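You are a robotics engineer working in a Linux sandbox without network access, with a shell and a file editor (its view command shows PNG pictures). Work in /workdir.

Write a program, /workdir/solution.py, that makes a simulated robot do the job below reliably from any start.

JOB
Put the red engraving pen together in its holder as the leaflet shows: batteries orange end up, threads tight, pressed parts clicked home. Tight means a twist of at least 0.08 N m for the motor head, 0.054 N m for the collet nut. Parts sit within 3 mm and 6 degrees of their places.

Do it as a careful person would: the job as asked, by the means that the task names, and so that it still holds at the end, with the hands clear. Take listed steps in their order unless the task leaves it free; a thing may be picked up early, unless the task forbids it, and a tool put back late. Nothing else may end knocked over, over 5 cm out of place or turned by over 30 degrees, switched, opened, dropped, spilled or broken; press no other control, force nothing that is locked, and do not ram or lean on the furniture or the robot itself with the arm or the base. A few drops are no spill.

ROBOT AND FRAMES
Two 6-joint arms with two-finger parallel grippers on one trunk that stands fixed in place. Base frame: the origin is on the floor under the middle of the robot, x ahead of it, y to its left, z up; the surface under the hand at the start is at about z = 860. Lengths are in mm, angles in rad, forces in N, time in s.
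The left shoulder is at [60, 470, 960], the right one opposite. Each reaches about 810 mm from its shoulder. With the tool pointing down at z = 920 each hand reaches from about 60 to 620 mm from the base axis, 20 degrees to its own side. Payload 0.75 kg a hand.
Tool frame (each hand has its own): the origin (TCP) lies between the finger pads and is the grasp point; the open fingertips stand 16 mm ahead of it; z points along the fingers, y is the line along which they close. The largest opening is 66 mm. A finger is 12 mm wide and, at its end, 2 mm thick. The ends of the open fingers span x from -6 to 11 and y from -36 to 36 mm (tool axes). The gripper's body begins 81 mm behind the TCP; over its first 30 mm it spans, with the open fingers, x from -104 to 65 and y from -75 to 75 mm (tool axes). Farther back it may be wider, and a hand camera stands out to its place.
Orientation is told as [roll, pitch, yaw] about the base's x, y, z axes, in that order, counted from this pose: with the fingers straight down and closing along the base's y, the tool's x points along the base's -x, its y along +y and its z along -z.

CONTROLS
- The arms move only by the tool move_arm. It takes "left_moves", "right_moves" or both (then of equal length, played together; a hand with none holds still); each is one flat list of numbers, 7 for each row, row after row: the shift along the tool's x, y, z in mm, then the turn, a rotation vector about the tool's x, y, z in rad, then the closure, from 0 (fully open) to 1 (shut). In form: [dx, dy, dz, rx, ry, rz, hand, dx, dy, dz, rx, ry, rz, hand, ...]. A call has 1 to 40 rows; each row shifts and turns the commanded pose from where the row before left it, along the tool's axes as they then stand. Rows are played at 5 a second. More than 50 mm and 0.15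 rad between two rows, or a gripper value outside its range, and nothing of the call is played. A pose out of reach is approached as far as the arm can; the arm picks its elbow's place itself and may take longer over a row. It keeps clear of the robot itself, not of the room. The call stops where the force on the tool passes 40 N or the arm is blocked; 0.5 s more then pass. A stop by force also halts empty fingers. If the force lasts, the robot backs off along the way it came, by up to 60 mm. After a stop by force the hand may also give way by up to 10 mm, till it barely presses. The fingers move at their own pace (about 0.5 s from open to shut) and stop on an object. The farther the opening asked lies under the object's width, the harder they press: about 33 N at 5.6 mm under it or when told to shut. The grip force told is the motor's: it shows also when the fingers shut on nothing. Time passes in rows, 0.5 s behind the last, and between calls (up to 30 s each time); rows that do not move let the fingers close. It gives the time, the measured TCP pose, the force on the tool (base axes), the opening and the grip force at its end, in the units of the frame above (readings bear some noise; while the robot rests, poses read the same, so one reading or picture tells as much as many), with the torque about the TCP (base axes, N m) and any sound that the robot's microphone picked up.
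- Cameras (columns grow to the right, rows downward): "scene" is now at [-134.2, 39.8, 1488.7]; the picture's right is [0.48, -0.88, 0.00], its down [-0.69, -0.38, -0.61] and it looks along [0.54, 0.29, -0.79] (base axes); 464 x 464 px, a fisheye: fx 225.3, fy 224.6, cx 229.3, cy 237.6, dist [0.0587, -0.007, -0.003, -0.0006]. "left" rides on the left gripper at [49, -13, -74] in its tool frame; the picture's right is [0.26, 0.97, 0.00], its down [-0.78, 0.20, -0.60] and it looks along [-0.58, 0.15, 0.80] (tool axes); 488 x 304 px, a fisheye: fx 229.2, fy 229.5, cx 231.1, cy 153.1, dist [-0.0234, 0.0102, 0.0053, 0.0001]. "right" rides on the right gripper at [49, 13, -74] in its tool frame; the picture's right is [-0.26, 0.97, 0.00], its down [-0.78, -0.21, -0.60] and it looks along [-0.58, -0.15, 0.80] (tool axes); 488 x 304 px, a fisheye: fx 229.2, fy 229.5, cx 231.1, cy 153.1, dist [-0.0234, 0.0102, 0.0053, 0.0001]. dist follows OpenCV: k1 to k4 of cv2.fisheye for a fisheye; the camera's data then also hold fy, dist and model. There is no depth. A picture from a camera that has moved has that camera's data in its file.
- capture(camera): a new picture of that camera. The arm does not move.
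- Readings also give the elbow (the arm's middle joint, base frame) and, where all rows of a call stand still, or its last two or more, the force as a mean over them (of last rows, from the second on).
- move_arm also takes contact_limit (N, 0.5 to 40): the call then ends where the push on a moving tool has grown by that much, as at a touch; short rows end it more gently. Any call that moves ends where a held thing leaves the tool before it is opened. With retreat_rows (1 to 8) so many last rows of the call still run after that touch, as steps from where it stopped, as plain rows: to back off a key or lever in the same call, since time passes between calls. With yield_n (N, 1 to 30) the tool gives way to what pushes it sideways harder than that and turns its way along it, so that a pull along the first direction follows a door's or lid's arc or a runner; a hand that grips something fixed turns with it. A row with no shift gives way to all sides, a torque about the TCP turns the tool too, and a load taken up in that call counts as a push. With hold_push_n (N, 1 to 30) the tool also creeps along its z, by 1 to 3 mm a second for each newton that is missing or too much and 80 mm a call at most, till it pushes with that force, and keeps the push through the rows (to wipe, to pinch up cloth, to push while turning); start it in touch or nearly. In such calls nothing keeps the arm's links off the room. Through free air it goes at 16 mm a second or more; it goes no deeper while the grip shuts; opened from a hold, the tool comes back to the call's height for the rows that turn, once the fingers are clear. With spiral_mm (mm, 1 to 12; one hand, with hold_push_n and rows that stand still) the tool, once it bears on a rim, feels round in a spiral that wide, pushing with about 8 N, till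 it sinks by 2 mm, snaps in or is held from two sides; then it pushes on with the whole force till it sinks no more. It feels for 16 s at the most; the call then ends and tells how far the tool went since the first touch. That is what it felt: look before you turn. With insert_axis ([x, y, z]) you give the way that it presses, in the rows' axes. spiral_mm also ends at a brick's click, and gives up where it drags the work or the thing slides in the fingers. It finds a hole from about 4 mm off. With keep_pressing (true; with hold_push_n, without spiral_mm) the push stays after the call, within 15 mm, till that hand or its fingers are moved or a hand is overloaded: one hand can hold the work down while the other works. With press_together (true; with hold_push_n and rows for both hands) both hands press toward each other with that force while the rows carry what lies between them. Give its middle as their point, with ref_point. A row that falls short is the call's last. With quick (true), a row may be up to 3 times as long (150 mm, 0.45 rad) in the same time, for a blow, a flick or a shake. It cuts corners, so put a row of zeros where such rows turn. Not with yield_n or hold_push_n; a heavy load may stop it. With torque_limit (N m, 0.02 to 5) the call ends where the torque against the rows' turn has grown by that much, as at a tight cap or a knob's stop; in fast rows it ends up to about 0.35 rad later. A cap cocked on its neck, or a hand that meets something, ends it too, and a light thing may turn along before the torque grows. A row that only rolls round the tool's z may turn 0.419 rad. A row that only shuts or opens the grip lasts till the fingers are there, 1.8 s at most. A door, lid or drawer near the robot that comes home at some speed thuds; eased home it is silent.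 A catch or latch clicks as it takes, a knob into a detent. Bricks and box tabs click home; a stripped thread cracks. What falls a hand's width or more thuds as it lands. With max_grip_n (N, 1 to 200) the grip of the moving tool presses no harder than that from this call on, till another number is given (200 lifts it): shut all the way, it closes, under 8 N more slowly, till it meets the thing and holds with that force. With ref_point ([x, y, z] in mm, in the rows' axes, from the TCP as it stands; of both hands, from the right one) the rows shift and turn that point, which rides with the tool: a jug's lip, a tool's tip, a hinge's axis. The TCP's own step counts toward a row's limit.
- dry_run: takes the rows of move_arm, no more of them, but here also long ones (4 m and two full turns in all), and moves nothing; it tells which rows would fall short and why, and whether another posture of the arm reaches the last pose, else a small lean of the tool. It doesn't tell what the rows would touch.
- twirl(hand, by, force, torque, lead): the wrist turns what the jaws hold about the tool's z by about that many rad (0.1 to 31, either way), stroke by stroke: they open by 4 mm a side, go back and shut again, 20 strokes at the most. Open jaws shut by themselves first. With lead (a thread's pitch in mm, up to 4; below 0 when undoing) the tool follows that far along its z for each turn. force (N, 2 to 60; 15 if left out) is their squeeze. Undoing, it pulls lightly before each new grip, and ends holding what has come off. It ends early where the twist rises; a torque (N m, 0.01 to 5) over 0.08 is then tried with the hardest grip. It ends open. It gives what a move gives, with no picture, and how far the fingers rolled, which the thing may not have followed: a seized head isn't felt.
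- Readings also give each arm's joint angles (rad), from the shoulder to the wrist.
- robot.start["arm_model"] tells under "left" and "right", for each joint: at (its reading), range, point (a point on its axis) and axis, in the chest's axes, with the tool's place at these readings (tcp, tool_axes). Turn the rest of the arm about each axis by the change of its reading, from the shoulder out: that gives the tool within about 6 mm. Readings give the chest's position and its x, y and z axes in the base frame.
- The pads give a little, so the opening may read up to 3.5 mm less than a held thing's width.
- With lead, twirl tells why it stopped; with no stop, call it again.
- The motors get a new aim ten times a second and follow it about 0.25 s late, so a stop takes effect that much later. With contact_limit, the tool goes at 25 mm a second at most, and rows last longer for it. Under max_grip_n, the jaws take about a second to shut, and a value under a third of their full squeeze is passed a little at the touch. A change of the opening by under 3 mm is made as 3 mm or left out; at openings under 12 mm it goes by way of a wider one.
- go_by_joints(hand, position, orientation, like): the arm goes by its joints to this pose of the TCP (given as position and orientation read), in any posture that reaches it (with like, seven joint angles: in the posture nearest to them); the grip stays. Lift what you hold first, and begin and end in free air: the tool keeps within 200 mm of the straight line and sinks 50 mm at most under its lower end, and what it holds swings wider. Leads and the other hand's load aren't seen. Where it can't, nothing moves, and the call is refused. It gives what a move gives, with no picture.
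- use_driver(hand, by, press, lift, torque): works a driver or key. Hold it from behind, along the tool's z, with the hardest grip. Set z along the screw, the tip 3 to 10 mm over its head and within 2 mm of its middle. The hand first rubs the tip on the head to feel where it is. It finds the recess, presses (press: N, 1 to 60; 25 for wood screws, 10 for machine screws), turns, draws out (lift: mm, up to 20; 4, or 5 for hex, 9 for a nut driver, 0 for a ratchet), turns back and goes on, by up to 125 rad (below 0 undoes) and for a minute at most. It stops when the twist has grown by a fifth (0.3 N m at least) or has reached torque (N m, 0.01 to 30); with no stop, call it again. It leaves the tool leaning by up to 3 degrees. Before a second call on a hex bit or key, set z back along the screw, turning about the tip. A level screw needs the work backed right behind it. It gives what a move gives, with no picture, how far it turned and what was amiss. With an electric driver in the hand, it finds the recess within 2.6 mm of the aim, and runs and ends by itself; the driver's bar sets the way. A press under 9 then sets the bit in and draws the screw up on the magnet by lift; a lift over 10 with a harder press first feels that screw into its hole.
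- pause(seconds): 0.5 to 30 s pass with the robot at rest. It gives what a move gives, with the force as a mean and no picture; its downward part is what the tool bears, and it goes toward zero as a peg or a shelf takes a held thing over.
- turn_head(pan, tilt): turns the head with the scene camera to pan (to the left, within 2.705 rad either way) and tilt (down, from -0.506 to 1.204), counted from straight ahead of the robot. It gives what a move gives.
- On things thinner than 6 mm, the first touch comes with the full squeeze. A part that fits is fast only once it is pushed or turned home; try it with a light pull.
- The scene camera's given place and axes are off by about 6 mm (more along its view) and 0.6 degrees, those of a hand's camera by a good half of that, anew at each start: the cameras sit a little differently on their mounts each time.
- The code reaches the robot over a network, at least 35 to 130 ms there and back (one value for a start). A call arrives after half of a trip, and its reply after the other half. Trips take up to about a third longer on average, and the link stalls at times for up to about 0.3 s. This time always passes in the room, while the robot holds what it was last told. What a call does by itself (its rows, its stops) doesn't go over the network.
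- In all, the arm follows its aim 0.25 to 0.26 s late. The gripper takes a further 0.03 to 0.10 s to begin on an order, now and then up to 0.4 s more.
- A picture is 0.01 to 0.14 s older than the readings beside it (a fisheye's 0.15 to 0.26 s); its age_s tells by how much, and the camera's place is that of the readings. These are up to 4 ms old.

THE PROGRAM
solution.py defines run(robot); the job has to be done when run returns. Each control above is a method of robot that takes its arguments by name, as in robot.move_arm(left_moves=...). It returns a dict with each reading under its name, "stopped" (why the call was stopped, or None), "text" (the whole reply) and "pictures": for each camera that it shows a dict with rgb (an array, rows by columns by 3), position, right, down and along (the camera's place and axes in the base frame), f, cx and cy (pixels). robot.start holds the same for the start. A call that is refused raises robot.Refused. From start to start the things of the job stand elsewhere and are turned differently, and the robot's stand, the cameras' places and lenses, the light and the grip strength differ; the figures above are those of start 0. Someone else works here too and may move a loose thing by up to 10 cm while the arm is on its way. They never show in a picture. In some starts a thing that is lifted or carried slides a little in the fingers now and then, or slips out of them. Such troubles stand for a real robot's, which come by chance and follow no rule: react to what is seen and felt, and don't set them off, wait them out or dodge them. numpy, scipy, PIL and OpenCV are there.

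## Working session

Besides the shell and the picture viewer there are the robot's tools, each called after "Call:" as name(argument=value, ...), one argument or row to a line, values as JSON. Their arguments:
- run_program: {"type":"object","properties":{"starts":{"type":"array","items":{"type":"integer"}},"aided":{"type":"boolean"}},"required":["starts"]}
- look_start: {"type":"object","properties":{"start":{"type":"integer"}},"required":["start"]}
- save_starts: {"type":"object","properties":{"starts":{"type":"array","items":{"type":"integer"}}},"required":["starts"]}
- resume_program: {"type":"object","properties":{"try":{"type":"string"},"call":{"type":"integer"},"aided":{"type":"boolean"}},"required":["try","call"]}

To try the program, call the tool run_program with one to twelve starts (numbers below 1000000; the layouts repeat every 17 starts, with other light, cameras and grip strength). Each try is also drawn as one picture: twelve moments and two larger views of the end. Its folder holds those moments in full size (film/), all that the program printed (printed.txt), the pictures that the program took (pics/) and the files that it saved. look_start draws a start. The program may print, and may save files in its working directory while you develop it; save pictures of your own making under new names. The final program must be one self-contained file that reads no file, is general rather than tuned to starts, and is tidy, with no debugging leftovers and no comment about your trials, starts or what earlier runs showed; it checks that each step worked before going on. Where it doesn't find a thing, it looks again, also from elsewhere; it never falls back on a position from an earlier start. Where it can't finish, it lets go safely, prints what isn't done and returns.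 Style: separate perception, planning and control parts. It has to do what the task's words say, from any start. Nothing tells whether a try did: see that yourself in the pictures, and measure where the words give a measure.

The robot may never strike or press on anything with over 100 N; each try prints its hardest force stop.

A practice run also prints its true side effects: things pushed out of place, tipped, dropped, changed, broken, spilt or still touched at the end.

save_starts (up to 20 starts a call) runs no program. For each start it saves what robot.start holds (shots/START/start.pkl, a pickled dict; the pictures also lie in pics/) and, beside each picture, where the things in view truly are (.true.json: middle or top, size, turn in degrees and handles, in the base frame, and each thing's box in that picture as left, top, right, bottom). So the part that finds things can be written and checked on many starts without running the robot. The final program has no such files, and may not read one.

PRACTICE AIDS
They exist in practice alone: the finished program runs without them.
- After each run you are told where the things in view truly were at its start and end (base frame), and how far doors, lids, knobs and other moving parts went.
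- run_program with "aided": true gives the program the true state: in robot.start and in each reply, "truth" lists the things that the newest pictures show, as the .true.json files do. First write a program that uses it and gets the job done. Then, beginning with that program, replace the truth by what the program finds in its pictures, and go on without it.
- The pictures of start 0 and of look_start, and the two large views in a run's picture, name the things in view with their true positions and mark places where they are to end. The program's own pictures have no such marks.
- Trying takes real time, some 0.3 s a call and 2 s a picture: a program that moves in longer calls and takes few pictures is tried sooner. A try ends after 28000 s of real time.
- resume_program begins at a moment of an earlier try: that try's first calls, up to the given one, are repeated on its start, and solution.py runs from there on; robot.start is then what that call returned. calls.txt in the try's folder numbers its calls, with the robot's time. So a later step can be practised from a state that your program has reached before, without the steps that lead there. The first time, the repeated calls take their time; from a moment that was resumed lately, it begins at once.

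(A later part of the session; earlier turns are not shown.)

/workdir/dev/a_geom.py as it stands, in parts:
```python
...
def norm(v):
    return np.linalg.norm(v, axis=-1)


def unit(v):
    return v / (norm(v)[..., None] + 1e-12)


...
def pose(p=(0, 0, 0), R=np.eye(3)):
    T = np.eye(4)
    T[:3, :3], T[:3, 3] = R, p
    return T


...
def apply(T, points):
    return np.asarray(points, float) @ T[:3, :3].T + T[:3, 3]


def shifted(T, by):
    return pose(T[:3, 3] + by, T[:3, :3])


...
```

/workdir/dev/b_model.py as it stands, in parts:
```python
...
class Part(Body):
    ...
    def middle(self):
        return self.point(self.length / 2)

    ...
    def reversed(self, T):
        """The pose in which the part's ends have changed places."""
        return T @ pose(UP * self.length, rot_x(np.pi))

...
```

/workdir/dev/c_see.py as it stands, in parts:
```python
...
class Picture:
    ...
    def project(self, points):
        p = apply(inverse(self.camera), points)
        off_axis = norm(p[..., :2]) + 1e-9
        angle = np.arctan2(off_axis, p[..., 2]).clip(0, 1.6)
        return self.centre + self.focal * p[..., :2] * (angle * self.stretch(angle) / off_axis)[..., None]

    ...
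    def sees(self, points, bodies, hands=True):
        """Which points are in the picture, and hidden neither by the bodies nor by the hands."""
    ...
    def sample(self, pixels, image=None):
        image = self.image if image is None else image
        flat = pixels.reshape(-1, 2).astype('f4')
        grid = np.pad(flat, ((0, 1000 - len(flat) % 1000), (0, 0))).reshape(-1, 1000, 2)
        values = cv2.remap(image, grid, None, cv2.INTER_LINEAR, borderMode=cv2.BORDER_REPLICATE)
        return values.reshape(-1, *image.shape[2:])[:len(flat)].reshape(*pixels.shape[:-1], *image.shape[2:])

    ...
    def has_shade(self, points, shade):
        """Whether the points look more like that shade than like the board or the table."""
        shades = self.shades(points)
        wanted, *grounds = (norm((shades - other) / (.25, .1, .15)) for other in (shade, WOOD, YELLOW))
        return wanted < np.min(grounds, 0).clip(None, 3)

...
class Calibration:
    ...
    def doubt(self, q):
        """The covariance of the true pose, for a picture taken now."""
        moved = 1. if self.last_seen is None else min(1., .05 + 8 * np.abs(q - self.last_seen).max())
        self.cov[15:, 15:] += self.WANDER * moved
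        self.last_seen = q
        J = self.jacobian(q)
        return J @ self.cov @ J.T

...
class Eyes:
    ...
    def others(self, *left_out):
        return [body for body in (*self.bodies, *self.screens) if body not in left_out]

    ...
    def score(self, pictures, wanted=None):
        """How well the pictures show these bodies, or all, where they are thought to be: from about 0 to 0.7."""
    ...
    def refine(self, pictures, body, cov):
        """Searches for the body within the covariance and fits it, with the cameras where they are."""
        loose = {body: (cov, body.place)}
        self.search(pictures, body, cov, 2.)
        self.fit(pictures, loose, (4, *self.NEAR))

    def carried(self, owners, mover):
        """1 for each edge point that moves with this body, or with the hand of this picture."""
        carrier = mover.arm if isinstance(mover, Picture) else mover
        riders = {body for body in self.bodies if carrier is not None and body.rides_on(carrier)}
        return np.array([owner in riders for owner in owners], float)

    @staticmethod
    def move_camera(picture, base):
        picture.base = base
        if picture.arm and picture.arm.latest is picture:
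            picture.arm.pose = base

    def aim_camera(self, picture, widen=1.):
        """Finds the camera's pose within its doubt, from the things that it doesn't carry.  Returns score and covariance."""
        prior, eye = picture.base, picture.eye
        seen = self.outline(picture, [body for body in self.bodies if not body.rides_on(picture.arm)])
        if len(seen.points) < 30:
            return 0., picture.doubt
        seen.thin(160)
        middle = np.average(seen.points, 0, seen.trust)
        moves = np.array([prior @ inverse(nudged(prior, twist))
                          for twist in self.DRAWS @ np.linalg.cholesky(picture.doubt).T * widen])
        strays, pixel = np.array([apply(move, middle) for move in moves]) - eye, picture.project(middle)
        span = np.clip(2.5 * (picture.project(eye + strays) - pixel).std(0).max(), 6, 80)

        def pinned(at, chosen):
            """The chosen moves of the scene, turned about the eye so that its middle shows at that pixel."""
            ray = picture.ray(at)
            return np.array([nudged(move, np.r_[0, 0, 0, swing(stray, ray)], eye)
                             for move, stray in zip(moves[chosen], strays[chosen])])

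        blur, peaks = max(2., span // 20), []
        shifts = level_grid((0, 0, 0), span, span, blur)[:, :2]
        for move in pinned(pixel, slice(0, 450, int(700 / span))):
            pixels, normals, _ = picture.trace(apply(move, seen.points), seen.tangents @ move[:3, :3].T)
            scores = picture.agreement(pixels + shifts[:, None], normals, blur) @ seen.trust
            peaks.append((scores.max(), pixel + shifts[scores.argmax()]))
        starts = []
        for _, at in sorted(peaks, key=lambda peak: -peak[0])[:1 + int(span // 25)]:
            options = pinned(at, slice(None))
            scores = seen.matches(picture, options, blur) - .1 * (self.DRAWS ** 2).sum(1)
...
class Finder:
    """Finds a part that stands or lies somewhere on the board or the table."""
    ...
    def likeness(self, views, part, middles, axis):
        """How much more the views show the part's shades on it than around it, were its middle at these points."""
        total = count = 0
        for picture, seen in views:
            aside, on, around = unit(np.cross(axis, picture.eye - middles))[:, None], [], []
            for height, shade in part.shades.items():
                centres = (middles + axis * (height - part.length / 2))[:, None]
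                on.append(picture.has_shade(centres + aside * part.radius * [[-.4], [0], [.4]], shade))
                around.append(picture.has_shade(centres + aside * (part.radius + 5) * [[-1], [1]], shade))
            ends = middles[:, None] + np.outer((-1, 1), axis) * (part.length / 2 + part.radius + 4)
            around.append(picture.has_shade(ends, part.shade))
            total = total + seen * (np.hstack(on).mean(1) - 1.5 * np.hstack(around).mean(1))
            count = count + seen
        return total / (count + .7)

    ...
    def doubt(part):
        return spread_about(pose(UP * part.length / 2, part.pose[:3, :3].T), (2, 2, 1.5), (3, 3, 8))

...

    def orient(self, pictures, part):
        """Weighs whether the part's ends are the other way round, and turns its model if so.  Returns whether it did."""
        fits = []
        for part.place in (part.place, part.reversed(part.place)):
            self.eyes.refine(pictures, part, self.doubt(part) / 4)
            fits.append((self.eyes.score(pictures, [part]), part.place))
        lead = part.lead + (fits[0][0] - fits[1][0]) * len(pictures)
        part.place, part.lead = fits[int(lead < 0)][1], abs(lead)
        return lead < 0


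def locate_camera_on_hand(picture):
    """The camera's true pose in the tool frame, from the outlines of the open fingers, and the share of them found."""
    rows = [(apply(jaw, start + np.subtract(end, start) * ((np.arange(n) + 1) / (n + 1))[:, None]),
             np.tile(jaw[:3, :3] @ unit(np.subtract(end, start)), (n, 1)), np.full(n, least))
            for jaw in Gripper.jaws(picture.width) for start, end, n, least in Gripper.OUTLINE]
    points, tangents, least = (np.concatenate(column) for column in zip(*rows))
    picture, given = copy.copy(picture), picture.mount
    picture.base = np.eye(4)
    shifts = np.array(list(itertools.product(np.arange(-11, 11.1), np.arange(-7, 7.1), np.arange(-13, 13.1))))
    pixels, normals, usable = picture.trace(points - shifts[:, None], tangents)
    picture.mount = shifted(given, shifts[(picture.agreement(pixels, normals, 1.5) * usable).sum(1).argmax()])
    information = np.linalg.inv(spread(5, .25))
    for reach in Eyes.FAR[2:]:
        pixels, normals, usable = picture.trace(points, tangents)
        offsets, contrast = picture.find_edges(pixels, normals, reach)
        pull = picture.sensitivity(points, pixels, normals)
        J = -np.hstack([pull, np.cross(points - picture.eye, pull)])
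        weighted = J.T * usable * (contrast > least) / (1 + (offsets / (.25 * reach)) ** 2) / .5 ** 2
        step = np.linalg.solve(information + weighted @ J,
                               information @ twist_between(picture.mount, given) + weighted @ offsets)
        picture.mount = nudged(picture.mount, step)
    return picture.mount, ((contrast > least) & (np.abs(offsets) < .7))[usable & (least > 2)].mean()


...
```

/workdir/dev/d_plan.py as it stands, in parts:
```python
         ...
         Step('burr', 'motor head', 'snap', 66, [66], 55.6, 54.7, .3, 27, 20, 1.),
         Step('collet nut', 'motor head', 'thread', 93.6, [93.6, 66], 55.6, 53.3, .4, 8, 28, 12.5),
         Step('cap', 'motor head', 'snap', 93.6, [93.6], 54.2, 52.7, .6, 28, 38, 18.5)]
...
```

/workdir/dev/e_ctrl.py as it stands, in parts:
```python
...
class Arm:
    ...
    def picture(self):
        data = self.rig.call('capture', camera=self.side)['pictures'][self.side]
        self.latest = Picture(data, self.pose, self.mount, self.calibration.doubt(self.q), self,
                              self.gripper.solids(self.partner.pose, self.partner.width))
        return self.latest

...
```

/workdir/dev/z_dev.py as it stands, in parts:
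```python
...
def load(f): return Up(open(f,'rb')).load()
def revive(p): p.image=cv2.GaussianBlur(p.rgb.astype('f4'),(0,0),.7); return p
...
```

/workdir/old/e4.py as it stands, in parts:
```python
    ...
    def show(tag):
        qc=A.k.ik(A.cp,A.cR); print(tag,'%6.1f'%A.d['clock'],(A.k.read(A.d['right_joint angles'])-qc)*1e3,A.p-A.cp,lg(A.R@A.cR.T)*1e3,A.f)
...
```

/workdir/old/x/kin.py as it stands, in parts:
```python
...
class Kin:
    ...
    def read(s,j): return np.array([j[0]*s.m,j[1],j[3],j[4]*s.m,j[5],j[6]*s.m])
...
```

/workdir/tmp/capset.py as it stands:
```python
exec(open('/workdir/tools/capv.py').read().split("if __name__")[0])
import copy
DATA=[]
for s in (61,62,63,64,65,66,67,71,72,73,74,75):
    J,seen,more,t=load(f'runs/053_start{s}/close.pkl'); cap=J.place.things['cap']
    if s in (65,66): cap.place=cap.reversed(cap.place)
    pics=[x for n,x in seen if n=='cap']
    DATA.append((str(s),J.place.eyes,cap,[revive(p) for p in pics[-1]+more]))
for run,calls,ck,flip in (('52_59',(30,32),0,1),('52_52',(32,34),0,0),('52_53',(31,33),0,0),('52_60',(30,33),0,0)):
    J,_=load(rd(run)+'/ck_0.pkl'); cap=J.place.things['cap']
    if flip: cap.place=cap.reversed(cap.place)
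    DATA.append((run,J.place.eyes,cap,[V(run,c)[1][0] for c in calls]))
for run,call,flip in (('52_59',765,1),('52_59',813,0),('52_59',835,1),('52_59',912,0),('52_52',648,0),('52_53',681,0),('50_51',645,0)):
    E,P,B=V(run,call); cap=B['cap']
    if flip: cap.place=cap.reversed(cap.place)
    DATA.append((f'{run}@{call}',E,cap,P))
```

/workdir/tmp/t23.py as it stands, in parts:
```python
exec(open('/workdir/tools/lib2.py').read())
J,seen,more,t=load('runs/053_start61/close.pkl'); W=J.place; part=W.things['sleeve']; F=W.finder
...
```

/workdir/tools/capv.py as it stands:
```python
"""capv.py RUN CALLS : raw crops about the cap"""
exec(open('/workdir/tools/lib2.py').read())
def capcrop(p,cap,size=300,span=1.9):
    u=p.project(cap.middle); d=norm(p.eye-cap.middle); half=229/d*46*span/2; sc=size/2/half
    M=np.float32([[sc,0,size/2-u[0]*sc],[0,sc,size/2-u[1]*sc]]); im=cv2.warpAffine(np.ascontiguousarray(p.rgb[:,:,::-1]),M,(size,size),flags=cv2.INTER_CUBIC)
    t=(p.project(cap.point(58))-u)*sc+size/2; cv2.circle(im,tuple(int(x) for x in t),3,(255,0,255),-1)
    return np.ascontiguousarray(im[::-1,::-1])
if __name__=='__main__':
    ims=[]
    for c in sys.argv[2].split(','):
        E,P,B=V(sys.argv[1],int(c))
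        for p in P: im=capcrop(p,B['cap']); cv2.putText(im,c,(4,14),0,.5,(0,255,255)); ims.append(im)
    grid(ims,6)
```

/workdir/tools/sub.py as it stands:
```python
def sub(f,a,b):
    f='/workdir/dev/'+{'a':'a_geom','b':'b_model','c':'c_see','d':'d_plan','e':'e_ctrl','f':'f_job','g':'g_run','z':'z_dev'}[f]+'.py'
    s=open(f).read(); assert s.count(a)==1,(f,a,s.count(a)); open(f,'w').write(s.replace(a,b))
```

View /workdir/tmp/a.png

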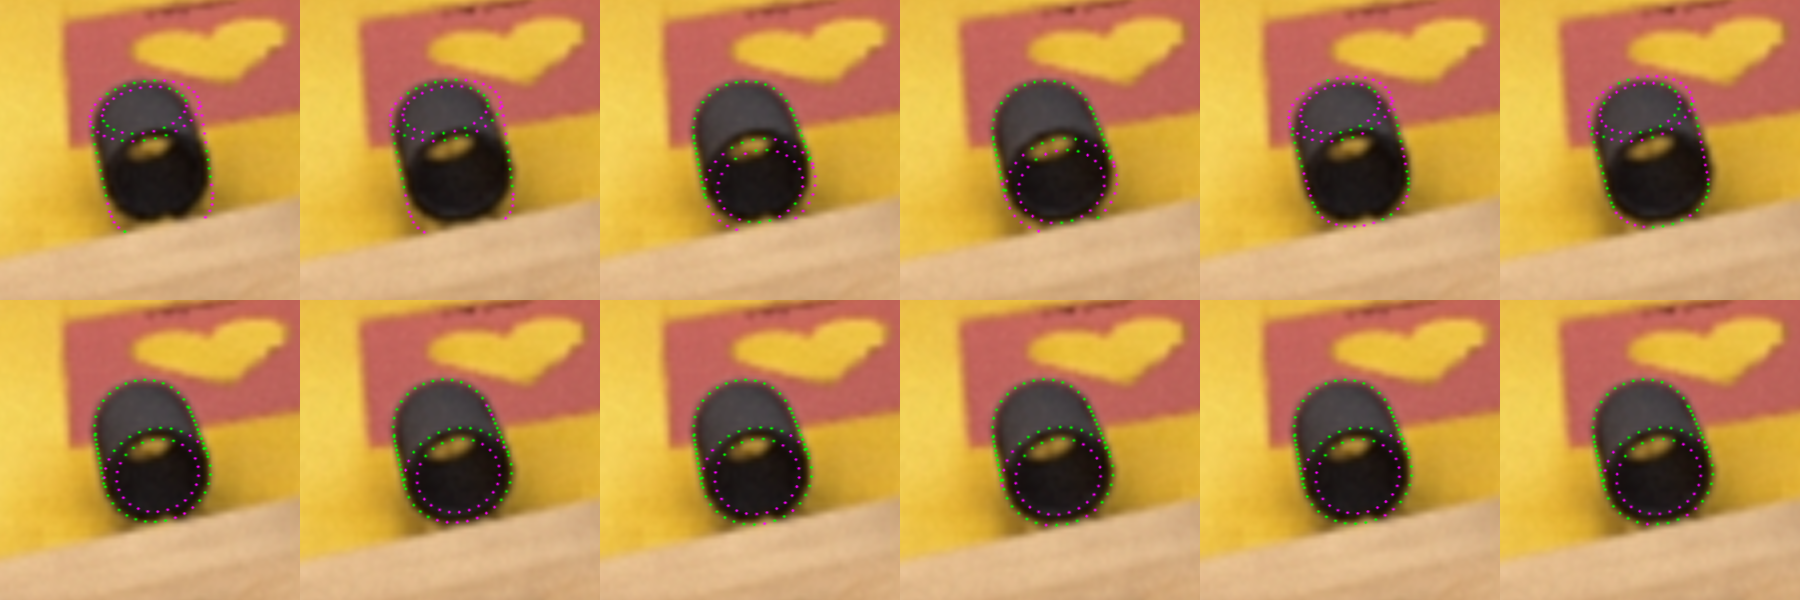

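```bash
cd /workdir && PYTHONPATH=tools python - <<'E'
from sub import sub
sub('c','''            aside, on, around = unit(np.cross(axis, picture.eye - middles))[:, None], [], []
''','''            sight = unit(middles - picture.eye)[:, None]
            aside, on, around = unit(np.cross(axis, sight)), [], []
''')
sub('c','''part.radius * [[-.4], [0], [.4]], shade))''','''part.radius * [[-.5], [0], [.5]], shade))''')
sub('c','''            ends = middles[:, None] + np.outer((-1, 1), axis) * (part.length / 2 + part.radius + 4)
            around.append(picture.has_shade(ends, part.shade))
''','''            reach = part.length / 2 * norm(np.cross(axis, sight)) + part.radius * abs(sight @ axis) + 6
            around.append(picture.has_shade(middles[:, None] + np.cross(sight, aside) * reach[:, None] * [[-1], [1]], part.shade))
''')
s=open('dev/c_see.py').read()
a=s.index('    def orient(self'); b=s.index('def locate_camera_on_hand')
s=s[:a]+'''    @staticmethod
    def upright(picture, part):
        """From -1 to 1: how much the picture favours the way round that a clear part is thought to be.

        More of the ground's colour comes through the far end if that is open than if it is shut.
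        """
        sight = unit(part.middle - picture.eye)
        sign = np.sign(sight @ part.pose[:3, 2])
        axis = part.pose[:3, 2] * sign
        end, aside = part.middle + axis * (part.length / 2 - .7), unit(np.cross(axis, sight))
        slant, angles = unit(end - picture.eye) @ axis, np.arange(16) * np.pi / 8
        ring = np.outer(np.cos(angles), aside) + np.outer(np.sin(angles), np.cross(aside, axis) * -1)
        disc = np.vstack([ring * 2, ring * 4.5])
        oval, tube, ground = (picture.sample(picture.project(points)) @ [1, 0, -1] for points in (
            end + disc, end + .7 * disc - axis * min(22, 7 + 8 * np.tan(np.arcsin(slant))), end + 2 * axis + 14 * ring[:9]))
        oval, ground = np.median(oval) - np.median(tube), ground - np.median(tube)
        shut = ((.2 - oval / ground.clip(1)) / .1).clip(-1, 1) * (ground > 30)
        return sign * shut.mean() * np.clip((slant - .4) / .2, 0, 1)

    def orient(self, pictures, part):
        """Turns a clear part's model the way round that the pictures show."""
        if sum(self.upright(picture, part) for picture in pictures) < 0:
            part.place = part.reversed(part.place)
        self.eyes.refine(pictures, part, self.doubt(part) / 4)


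'''+s[b:]
open('dev/c_see.py','w').write(s)
E
cat > tmp/t20.py <<'E'
exec(open('/workdir/tmp/capset.py').read())
for name,E,cap,P in DATA:
    p=P[0]; sight=unit(cap.middle-p.eye); axis=cap.pose[:3,2]*np.sign(sight@cap.pose[:3,2]); aside=unit(np.cross(axis,sight))
    print(name.ljust(10),'%.1f'%(np.cross(aside,axis)@sight),' '.join('%5.2f'%Finder.upright(p,cap) for p in P))
E
OMP_NUM_THREADS=1 python tmp/t20.py
```

```text
61         0.7  0.12  0.14 -0.02  0.07  0.00
62         0.6  0.16  0.12  0.21  0.17  0.15
63         0.9  1.00 -0.00  0.92  0.00 -0.00
64         0.8  0.87  1.00 -0.00  0.81  1.00
65         1.0 -0.00  0.44  0.00  0.13  0.44
66         1.0  0.00  0.86  0.00  0.43  0.93
67         1.0 -0.00  0.82  0.03  0.17  1.00
71         1.0 -0.00  0.70 -0.14  0.00  0.81
72         0.8  0.84 -0.00  0.87  0.03 -0.00
73         0.7  0.81  0.54  0.89  0.61 -0.00
74         1.0  0.00  1.00 -0.00 -0.06  1.00
75         1.0  0.00  0.99 -0.00  0.37  0.97
52_59      0.8  0.77  0.00
52_52      1.0 -0.00  0.90
52_53      1.0 -0.00  0.56
52_60      0.6  1.00 -0.00
52_59@765  1.0  0.00
52_59@813  1.0  0.00
52_59@835  1.0  0.00
52_59@912  1.0  0.00
52_52@648  1.0  0.00
52_53@681  0.9  0.85
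50_51@645  0.9  0.57
```

```bash
cd /workdir && cat > tmp/t24.py <<'E'
exec(open('/workdir/tools/lib2.py').read())
import collections
R=collections.defaultdict(list)
for s in (61,62,63,64,65,66,67,71,72,73,74,75):
    J,seen,more,t=load(f'runs/053_start{s}/close.pkl'); W=J.place; F=W.finder
    pics=[revive(p) for p in seen[0][1]]
    for p in pics:
        for part in W.bodies[2:]:
            home=part.place
            for k,d in enumerate(((0,0,0),(-22,-22,0))):
                part.place=shifted(home,np.array(d,float))
                pts=apply(part.pose,part.skin); vis=p.sees(pts,W.eyes.others(part)).mean()
                if vis>.9 and norm(p.eye-part.middle)<330:
                    R[part.name,k].append((W.eyes.score([p],[part]),F.likeness([(p,1)],part,part.middle[None],part.pose[:3,2])[0]*1.7,s,pics.index(p)))
            part.place=home
np.set_printoptions(precision=2)
for key in sorted(R):
    a=np.array(R[key]); print(key,len(a),'edge',np.quantile(a[:,0],[0,.05,.5,.95,1]),'like',np.quantile(a[:,1],[0,.05,.5,.95,1]))
print([(int(x[2]),int(x[3]),round(x[0],2)) for x in R['collet nut',0] if x[2] in (73,75) or x[0]<.25])
E
OMP_NUM_THREADS=1 python tmp/t24.py
```

```text
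('barrel', 1) 29 edge [-0.    0.    0.06  0.13  0.18] like [-0.25 -0.18  0.33  0.5   0.5 ]
('burr', 1) 75 edge [-0.04 -0.01  0.02  0.07  0.12] like [-0.75 -0.38  0.    0.62  1.  ]
('cap', 0) 41 edge [0.09 0.13 0.21 0.29 0.34] like [0.   0.44 1.   1.   1.  ]
('cap', 1) 30 edge [-0.    0.01  0.04  0.09  0.1 ] like [-0.68 -0.4  -0.08  0.08  0.15]
('collet nut', 0) 46 edge [0.02 0.04 0.63 0.7  0.75] like [-0.38  0.    1.    1.    1.  ]
('collet nut', 1) 49 edge [-0.    0.    0.03  0.06  0.06] like [-0.75 -0.75 -0.38  0.    0.  ]
('motor head', 0) 54 edge [0.38 0.42 0.55 0.62 0.63] like [-0.08  0.22  0.67  0.78  0.89]
('motor head', 1) 74 edge [-0.02 -0.    0.02  0.08  0.1 ] like [-0.56 -0.4   0.    0.22  0.33]
('nose ring', 0) 44 edge [0.55 0.59 0.67 0.72 0.73] like [0.   0.33 1.   1.   1.  ]
('nose ring', 1) 48 edge [0.   0.01 0.05 0.08 0.11] like [-0.38 -0.38  0.    0.    0.  ]
('sleeve', 0) 29 edge [0.12 0.21 0.51 0.65 0.71] like [0.   0.62 1.   1.   1.  ]
('sleeve', 1) 30 edge [-0.01 -0.    0.03  0.07  0.08] like [-0.75 -0.38 -0.38  0.    0.  ]
[(73, 0, np.float64(0.75)), (73, 1, np.float64(0.05)), (73, 2, np.float64(0.03)), (73, 6, np.float64(0.04)), (75, 0, np.float64(0.61)), (75, 2, np.float64(0.02)), (75, 6, np.float64(0.03))]
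```

```bash
cd /workdir && wc -l dev/*.py && cat dev/a_geom.py dev/b_model.py
```

```text
   185 dev/a_geom.py
   297 dev/b_model.py
   558 dev/c_see.py
   295 dev/d_plan.py
     1 dev/dev.py
   199 dev/e_ctrl.py
   184 dev/f_job.py
   262 dev/g_run.py
     5 dev/x31.py
     1 dev/x32.py
     9 dev/x33.py
   107 dev/z_dev.py
  2103 total
"""Puts the red engraving pen together in its holder.

Perception fits edge models of the parts to the camera pictures and learns from them how far the arms'
readings are off.  Planning chooses hands, grips and paths that are in reach and clear.  Control moves
the soft arms in closed loop.  The job at the end strings the leaflet's steps together and checks each.
Lengths are in mm, angles in rad, and poses are 4 x 4 matrices in the base frame unless said otherwise.
"""
import contextlib
import copy
import itertools
from typing import NamedTuple

import cv2
import numpy as np
from scipy.spatial import ConvexHull
from scipy.spatial.transform import Rotation

# ======================================================================================================
# Geometry
# ======================================================================================================

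DEG = np.pi / 180
UP = np.array([0., 0., 1.])
FINGERS_DOWN = np.diag([-1., 1., -1.])


class Trouble(Exception):
    """A step did not work out."""


class BadGrip(Trouble):
    """The part cannot be put on as it is held."""


class Lost(Trouble):
    """A thing is not to be found."""


def norm(v):
    return np.linalg.norm(v, axis=-1)


def unit(v):
    return v / (norm(v)[..., None] + 1e-12)


def wrap(angle):
    return (angle + np.pi) % (2 * np.pi) - np.pi


def rot(vector):
    return cv2.Rodrigues(np.asarray(vector, float))[0]


def rot_x(a):
    return rot([a, 0, 0])


def rot_y(a):
    return rot([0, a, 0])


def rot_z(a):
    return rot([0, 0, a])


def rotvec(R):
    return Rotation.from_matrix(R).as_rotvec()


def swing(a, b):
    """The shortest rotation vector that takes direction a to direction b."""
    axis = np.cross(a, b)
    return unit(axis) * np.arctan2(norm(axis), a @ b)


def pose(p=(0, 0, 0), R=np.eye(3)):
    T = np.eye(4)
    T[:3, :3], T[:3, 3] = R, p
    return T


def inverse(T):
    return np.linalg.inv(T)


def apply(T, points):
    return np.asarray(points, float) @ T[:3, :3].T + T[:3, 3]


def shifted(T, by):
    return pose(T[:3, 3] + by, T[:3, :3])


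def nudged(T, twist, about=None):
    """T shifted by twist[:3] and turned by twist[3:] about its own origin or the given point."""
    centre = T[:3, 3] if about is None else about
    R = rot(twist[3:])
    return pose(centre + R @ (T[:3, 3] - centre) + twist[:3], R @ T[:3, :3])


def twist_between(A, B):
    return np.r_[B[:3, 3] - A[:3, 3], rotvec(B[:3, :3] @ A[:3, :3].T)]


def lever(offset):
    """Turns a twist about one point into the same twist about a point that lies this far from it."""
    M = np.eye(6)
    M[:3, 3:] = np.cross(offset, np.eye(3))
    return M


def both(R):
    """Applies a rotation to both halves of a twist."""
    return np.kron(np.eye(2), R)


def leaning(azimuth, tilt):
    """Tool axes with the fingers leaning from straight down toward the azimuth, the camera below them."""
    return rot_z(azimuth) @ rot_y(-tilt) @ FINGERS_DOWN


def heading(v):
    return np.arctan2(v[1], v[0])


class Linkage:
    """Kinematics of one arm.  Joints: waist, shoulder, elbow, forearm roll, wrist pitch, tool turn."""
    UPPER, CRANK, FORE, HAND = 305.85, 0.196, 300., 199.7
    FLANGE = np.array([[0., 0., 1.], [0., 1., 0.], [-1., 0., 0.]])
    LOW = np.array([-3.05, -1.81, 0.04, -3.05, -1.83, -3.05])
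    HIGH = np.array([3.05, 1.22, 3.10, 3.05, 2.19, 3.05])

    def __init__(self, side, shoulder):
        self.shoulder = shoulder
        self.mirror = 1 if side == 'right' else -1
        self.signs = np.array([self.mirror, 1, 1, self.mirror, 1, self.mirror])

    def from_reading(self, angles):
        return np.delete(angles, 2) * self.signs

    def to_reading(self, q):
        return np.insert(q * self.signs, 2, 0.)

    def chain(self, q):
        """The tool's pose, and a point on each joint's axis with that axis."""
        waist = rot_z(q[0])
        elbow = self.shoulder + waist @ rot_y(q[1] + self.CRANK)[:, 2] * self.UPPER
        fore = waist @ rot_y(q[1] + q[2] - np.pi / 2)
        wrist = elbow + fore[:, 0] * self.FORE
        rolled = fore @ rot_x(q[3])
        R = rolled @ rot_y(q[4]) @ rot_x(q[5]) @ self.FLANGE
        points = np.array([self.shoulder, self.shoulder, elbow, wrist, wrist, wrist])
        axes = np.array([UP, waist[:, 1], waist[:, 1], fore[:, 0], rolled[:, 1], R[:, 2]])
        return pose(wrist + R[:, 2] * self.HAND, R), points, axes

    def forward(self, q):
        return self.chain(q)[0]

    def jacobian(self, q):
        T, points, axes = self.chain(q)
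        return np.vstack([np.cross(axes, T[:3, 3] - points).T, axes.T])

    def slack(self, T):
        """How much farther the arm could stretch at this pose."""
        return self.UPPER + self.FORE - norm(T[:3, 3] - T[:3, 2] * self.HAND - self.shoulder)

    def solve(self, T, near=np.zeros(6)):
        """The joint angles for a pose, with the wrist as near to the given angles as can be, or None."""
        w = T[:3, 3] - T[:3, 2] * self.HAND - self.shoulder
        d = norm(w)
        if not 100 < d < self.UPPER + self.FORE:
            return None
        upper = np.arccos((self.UPPER ** 2 + d * d - self.FORE ** 2) / (2 * self.UPPER * d))
        fore = np.arccos((self.FORE ** 2 + d * d - self.UPPER ** 2) / (2 * self.FORE * d))
        slope = np.arccos(w[2] / d)
        arm = [heading(w), slope - upper - self.CRANK, upper + fore + self.CRANK]
        M = (rot_z(arm[0]) @ rot_y(slope + fore - np.pi / 2)).T @ T[:3, :3] @ self.FLANGE.T
        pitch = np.arccos(np.clip(M[0, 0], -1, 1))
        options = [np.array(arm + [np.arctan2(s * M[1, 0], -s * M[2, 0]), s * pitch,
                                   np.arctan2(s * M[0, 1], s * M[0, 2])]) for s in (1, -1)]
        options = [q for q in options if (q > self.LOW).all() and (q < self.HIGH).all()]
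        return min(options, key=lambda q: abs(q[3] - near[3]), default=None)


# ======================================================================================================
# Models of the things
# ======================================================================================================

def stations(length, spacing):
    """Evenly spread fractions of a line, as a column."""
    n = max(2, int(round(length / spacing)))
    return ((np.arange(n) + .5) / n)[:, None]


class Hull:
    """A convex solid that hides things and is in the way.  `lines` pair the corners whose edges show."""

    def __init__(self, corners, lines=()):
        self.corners, self.lines = np.array(corners, float), lines
        self.planes = np.unique(ConvexHull(self.corners).equations.round(6), axis=0)

    def edges(self, eye):
        lines = [(self.corners[i], self.corners[j] - self.corners[i]) for i, j in self.lines]
        return [(start + line * stations(norm(line), 15), unit(line) + 0 * stations(norm(line), 15), 1.)
                for start, line in lines]

    def hides(self, points, eye, grow):
        height = points @ self.planes[:, :3].T + self.planes[:, 3] - grow
        rate = (eye - points) @ self.planes[:, :3].T + 1e-9
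        crossing = -height / rate
        return (np.where(rate < 0, crossing, 0).max(1).clip(0) < np.where(rate > 0, crossing, 1).min(1).clip(None, 1))

    def distance(self, points):
        return (points @ self.planes[:, :3].T + self.planes[:, 3]).max(1)

    def surface(self, spacing):
        """Points over the solid's skin, for clearance checks."""
        hull = ConvexHull(self.corners)
        points = [self.corners]
        for a, b, c in self.corners[hull.simplices]:
            n = int(max(norm(a - b), norm(b - c), norm(c - a)) / spacing) + 1
            points.append([a + (b - a) * i / n + (c - a) * j / n for i in range(n + 1) for j in range(n + 1 - i)])
        points = np.vstack(points)
        return points[np.sort(np.unique(np.round(points / spacing * 1.5), axis=0, return_index=True)[1])]


class Box(Hull):
    """A box whose edges may be rounded; a rounded edge shows only where it bounds the outline."""

    def __init__(self, low, high, fillet=0., spacing=5., trust=1., foot=1.):
        super().__init__(list(itertools.product(*zip(low, high))))
        self.low, self.high = np.array(low, float), np.array(high, float)
        self.fillet, self.spacing, self.trust, self.foot = fillet, spacing, trust, foot

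    def edges(self, eye):
        found = []
        for a, i, j in itertools.product(range(3) if self.trust else (), (-1, 1), (-1, 1)):
            b, c = (a + 1) % 3, (a + 2) % 3
            start, along = self.low.copy(), np.eye(3)[a]
            start[b] = self.high[b] if i > 0 else self.low[b]
            start[c] = self.high[c] if j > 0 else self.low[c]
            trust = self.trust * (self.foot if a != 2 and start[2] == self.low[2] else 1)
            view = eye - start
            faces = int(view[b] * i > 0) + int(view[c] * j > 0)
            if not trust or faces == 0 or (faces == 2 and self.fillet):
                continue
            out = unit(np.array([-view[c], view[b]]))
            start[[b, c]] += self.fillet * (out * np.sign(out @ [i, j]) - [i, j])
            length = self.high[a] - self.low[a] - 2 * self.fillet
            points = start + along * (self.fillet + length * stations(length, self.spacing))
            found.append((points, np.tile(along, (len(points), 1)), trust))
        return found

    def hides(self, points, eye, grow):
        return super().hides(points, eye, grow - 0.45 * self.fillet * (grow < 0))

    def distance(self, points):
        beyond = np.maximum(self.low - points, points - self.high)
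        return norm(beyond.clip(0)) + beyond.max(1).clip(None, 0)


class Round:
    """A turned solid about an upright axis: bands (z0, r0, z1, r1), and rims (z, r) that show as circles."""

    def __init__(self, bands, rims, at=(0, 0, 0), spacing=2.5, trust=1., clear=False):
        self.bands, self.rims, self.at = bands, rims, np.array(at, float)
        self.spacing, self.trust, self.clear = spacing, trust, clear

    def edges(self, eye):
        eye = eye - self.at
        found = []
        for z0, r0, z1, r1 in self.bands:
            grazing = (r0 + (r1 - r0) / (z1 - z0) * (eye[2] - z0)) / (norm(eye[:2]) + 1e-9)
            for a in heading(eye) + np.arccos(grazing) * np.array([-1, 1]) if abs(grazing) < 1 else ():
                start = np.array([r0 * np.cos(a), r0 * np.sin(a), z0])
                line = np.array([r1 * np.cos(a), r1 * np.sin(a), z1]) - start
                points = self.at + start + line * stations(norm(line), self.spacing)
                found.append((points, np.tile(unit(line), (len(points), 1)), self.trust))
        for z, r in self.rims:
            a = heading(eye) + 2 * np.pi * stations(2 * np.pi * max(r, 3), self.spacing)[:, 0]
            points = self.at + np.c_[r * np.cos(a), r * np.sin(a), z + 0 * a]
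            found.append((points, np.c_[-np.sin(a), np.cos(a), 0 * a], self.trust * .5))
        return found

    def hides(self, points, eye, grow):
        sight, points = eye - points + 1e-9, points - self.at
        hidden = np.zeros(len(points), bool)
        for z0, r0, z1, r1 in () if self.clear else self.bands:
            ends = (np.array([[z0 - grow], [z1 + grow]]) - points[:, 2]) / sight[:, 2]
            first, last = ends.min(0).clip(0), ends.max(0).clip(None, 1)
            taper = (r1 - r0) / (z1 - z0)
            radius, widening = r0 + grow + taper * (points[:, 2] - z0), taper * sight[:, 2]
            a = (sight[:, :2] ** 2).sum(1) - widening ** 2
            b = (points[:, :2] * sight[:, :2]).sum(1) - radius * widening
            c = (points[:, :2] ** 2).sum(1) - radius ** 2
            t = np.array([first, last, np.clip(-b / a.clip(1e-9), first, last)])
            hidden |= (last > first) & (((a * t + 2 * b) * t + c).min(0) < 0)
        return hidden

    def distance(self, points):
        points = points - self.at
        radius, z = norm(points[:, :2]), points[:, 2]
        beyond = np.array([[radius - max(r0, r1), np.maximum(z0 - z, z - z1)] for z0, r0, z1, r1 in self.bands])
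        return (np.linalg.norm(beyond.clip(0), axis=1) + beyond.max(1).clip(None, 0)).min(0)

    def surface(self, spacing):
        a = np.arange(8) * np.pi / 4
        return self.at + np.vstack([np.c_[r * np.cos(a), r * np.sin(a), z + 0 * a] for z0, r0, z1, r1 in self.bands
                                    for z, r in np.linspace([z0, r0], [z1, r1], int((z1 - z0) / spacing) + 2)])


class Squashed:
    """A round solid that is pressed to an oval along a level direction."""

    def __init__(self, shape, azimuth, share):
        self.shape, self.scale = shape, rot_z(azimuth) @ np.diag([share, 1, 1]) @ rot_z(-azimuth)
        self.back = np.linalg.inv(self.scale)

    def edges(self, eye):
        return [(points @ self.scale, unit(tangents @ self.scale), trust)
                for points, tangents, trust in self.shape.edges(eye @ self.back)]

    def hides(self, points, eye, grow):
        return self.shape.hides(points @ self.back, eye @ self.back, grow)

    def distance(self, points):
        return self.shape.distance(points @ self.back)


class Body:
    """A rigid thing.  `place` is its pose in the frame of what carries it: a hand, a body or nothing."""

    def __init__(self, name, shapes, place=np.eye(4), carrier=None):
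        self.name, self.shapes, self.place, self.carrier = name, shapes, place, carrier

    @property
    def pose(self):
        return self.place if self.carrier is None else self.carrier.pose @ self.place

    def put(self, T, carrier):
        self.place = T if carrier is None else inverse(carrier.pose) @ T
        self.carrier = carrier

    def rides_on(self, other):
        return self is other or self.carrier is other or (isinstance(self.carrier, Body) and self.carrier.rides_on(other))

    def point(self, height):
        return apply(self.pose, UP * height)

    def distance(self, points):
        local = apply(inverse(self.pose), points)
        return np.min([shape.distance(local) for shape in self.shapes], 0)


TABLE_Z = 860.
BOARD_TOP = 9.

# The board's frame lies on the table under its middle; each part's frame lies in the middle of its foot.
BOARD = [Box((-89, -177.2, 0), (89, 177.2, BOARD_TOP), spacing=12, trust=.3),
         Box((-26.5, 72, BOARD_TOP), (69, 171.5, 22.7), spacing=8, trust=.5, foot=.5),
         Round([(0, 7.95, 16, 7.95)], [(0, 7.95), (16, 7.95)], at=(-39.9, -91.7, BOARD_TOP), spacing=4),
         Round([(0, 8.8, 7.8, 8.8)], [(0, 8.8), (7.8, 8.8)], at=(45, -152.7, BOARD_TOP), spacing=5, trust=.5),
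         Round([(0, 6.6, 7.8, 6.6)], [(0, 6.6), (7.8, 6.6)], at=(-40, -152.5, BOARD_TOP), spacing=5, trust=.5)]
HOLDER = [Box((-44.5, -44.5, 0), (44.5, 44.5, 12), fillet=2, foot=.3),
          Box((-18.85, -18.85, 12), (18.85, 18.85, 41.9), spacing=4, foot=.5),
          Box((-11.35, -11.35, 41.85), (11.35, 11.35, 41.9), spacing=4, foot=0)]
HOLDER_AT = (20, 0, BOARD_TOP)
LEAFLET = [Hull([(x, y, z) for x, z in ((-97, 0), (38, 265), (97, 0)) for y in (-210, 210)],
                [(0, 1), (0, 2), (1, 3), (2, 3), (1, 5)])]
BACKDROP = [Box((250, -900, 0), (600, 600, 450), trust=0)]


# Shades are the log of a colour over the board's: its green, then its red and its blue less the green.
WOOD, YELLOW, BLACK, GLASS = (0, 0, 0), (.13, .02, -.67), (-1.25, -.04, .15), (.1, -.14, .2)
RED, ORANGE, GREEN = (-1.05, .78, .08), (-.73, .54, -.28), (-1.1, -.2, -.2)
STEEL, BRASS = (-.36, 0, .07), (-.62, .17, -.7)


class Part(Body):
    """A part of the pen: its model, its shades at some heights, and its place on the board if it has one.

    `lead` tells by how much all that was seen favours the way round that it is thought to be.
    """
    CELL = [Round([(0, 5.05, 42.8, 5.05)], [(0, 5.05), (30.8, 5.05), (42.8, 5.05)])], {20: GREEN, 8: GREEN, 37: ORANGE}
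    KINDS = {
        'barrel': ([Box((-10.8, -10.8, 0), (10.8, 10.8, 86), fillet=2.5, spacing=3),
                    Round([(86, 8.05, 95.8, 8.05)], [(95.8, 8.05), (95.8, 6.3)], spacing=2)],
                   {48: RED, 5: RED}, (48.15, 93.8, 9)),
        'first battery': (*CELL, (48.3, 148.8, 9)),
        'second battery': (*CELL, (-6.6, 148.8, 9)),
        'motor head': ([Round([(0, 11.4, 16, 11.4), (16, 9.45, 43, 9.45), (43, 3.5, 66, 3.5)],
                              [(0, 11.4), (16, 9.45), (43, 9.1), (66, 3.5)], spacing=2)],
                       {32: STEEL, 8: BLACK, 55: BRASS}, (45, -91.9, 9)),
        'sleeve': ([Round([(0, 12.9, 28, 12.9)], [(0, 12.7), (0, 9.8), (28, 12.7), (28, 9.8)])], {14: BLACK}, None),
        'nose ring': ([Round([(0, 12.7, 5, 12.7), (5, 12.7, 9, 10.45)], [(0, 12.7), (9, 10.45), (9, 3.65)], spacing=2)],
                      {3: RED}, (-59.7, 55, 9)),
        'burr': ([Round([(0, 1.17, 38, 1.17)], [(0, 1.17), (18.5, 1.17), (21.5, 1.17)], spacing=1.5)],
                 {25: STEEL}, (-39.9, -91.7, 14)),
        'collet nut': ([Round([(0, 6.9, 12, 6.9), (12, 6.9, 15.5, 5)], [(0, 6.9), (15.5, 5)], spacing=1.5)],
                       {7: BRASS}, (-63.5, 112, 9)),
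        'cap': ([Round([(0, 10, 44, 10), (44, 10, 46.3, 8)], [(0, 10), (46.3, 8)], clear=True),
                 Round([(0, 8, 43.6, 8)], [(0, 8), (43.6, 8)], clear=True)], {23: GLASS, 10: GLASS, 36: GLASS}, None),
    }

    def __init__(self, name):
        self.whole, self.shades, self.home = self.KINDS[name]
        super().__init__(name, self.whole)
        self.skin = np.vstack([shape.surface(8) for shape in self.whole])
        self.radius, _, self.length = self.skin.max(0)
        self.shade, self.square = next(iter(self.shades.values())), isinstance(self.whole[0], Box)
        self.turns = np.arange(0, 360, 90 if self.square else 10) * DEG
        self.clear, self.lead = self.shade is GLASS, 0.
        self.plainness = .6 if self.clear or self.radius < 2 else 1.

    @property
    def middle(self):
        return self.point(self.length / 2)

    @property
    def top(self):
        return apply(self.pose, self.skin)[:, 2].max()

    def reversed(self, T):
        """The pose in which the part's ends have changed places."""
        return T @ pose(UP * self.length, rot_x(np.pi))

    def symmetries(self):
        """The frames, in its own, in which the part is just the same."""
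        frames = [pose(R=rot_z(turn)) for turn in self.turns]
        return frames + [self.reversed(frame) for frame in frames if self.name == 'sleeve']

    def squash(self, direction, width):
        """Notes that the part is pressed to that width along the direction."""
        self.shapes = [Squashed(self.whole[0], heading(direction @ self.pose[:3, :3]), min(1., width / 2 / self.radius))]

    def stances(self, placed=False):
        """For standing and for lying: the height of the part's middle, and its poses with that above the origin.

        These are the poses that look different, or with `placed` those in which a hand may set it down.
        """
        turns = range(0, 360, 30) if placed else range(0, 90, 15 if self.square else 90)
        standing = [pose(R=rot_z(a * DEG)) for a in turns]
        lying = [pose(UP * self.radius, rot_z(a * DEG) @ rot_y(np.pi / 2)) @ pose(-UP * self.length / 2)
                 for a in range(0, 360, 30 if placed else 12)]
        return ([(self.length / 2, standing)] * bool(self.length < 10 * self.radius)
                + [(self.radius, lying)] * bool(placed or self.length > 1.5 * self.radius))


class Gripper:
    """The shape of a hand in its tool frame."""
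    TIP = np.array([3.8, 0, 15.4])
    FINGER = Hull([(-.7, 0, 15.4), (8.3, 0, 15.4), (-.7, 2.6, 15.4), (8.9, 2.6, 15.4), (-26, 7, -52), (19, 6.5, -48),
                   (20, 26, -39), (-22, 26, -39)])
    KNUCKLE = Box((-29, 7, -72), (29, 32, -42), trust=0)
    # Edges of one finger that its own camera sees: start, end, number of samples, least contrast.
    OUTLINE = [((-.71, .05, 15.37), (8.25, .1, 15.44), 4, 8), ((-.71, .05, 15.37), (-20.13, 5.43, -38.35), 14, 8),
               ((9.33, 3.13, 13.55), (19.22, 23.86, -35.07), 14, 8), ((2.62, 2.08, -1.93), (-14.41, 6.6, -50.12), 10, 1.5),
               ((2.62, 2.08, -1.93), (9.74, 5.56, -37.92), 10, 1.5)]

    def __init__(self, mount):
        x, y, z = mount[:3, 3]
        self.frame = [Box((-32, -76, -103), (24, 76, -70), trust=0), Box((-107, -25, -137), (-30, 25, -85), trust=0),
                      Box((-38, -32, -225), (32, 32, -100), trust=0)]
        self.camera = Box((20, y - 13, z - 22), (x + 19, y + 13, z + 8), trust=0)
        self.frame_skin = np.vstack([box.surface(22) for box in self.frame] + [self.camera.surface(14)])
        self.finger_skin = np.vstack([self.FINGER.surface(6), self.KNUCKLE.surface(16)])

    @staticmethod
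    def jaws(width):
        """Frames of the two fingers; the second is mirrored."""
        return [pose((0, side * width / 2, 0), np.diag([1., side, 1.])) for side in (1, -1)]

    def solids(self, T, width, camera=True):
        """The hand's solids with their poses."""
        return ([(shape, T @ jaw) for jaw in self.jaws(width) for shape in (self.FINGER, self.KNUCKLE)]
                + [(shape, T) for shape in self.frame + [self.camera] * camera])

    def fingers_skin(self, width):
        return np.vstack([apply(jaw, self.finger_skin) for jaw in self.jaws(width)])
```

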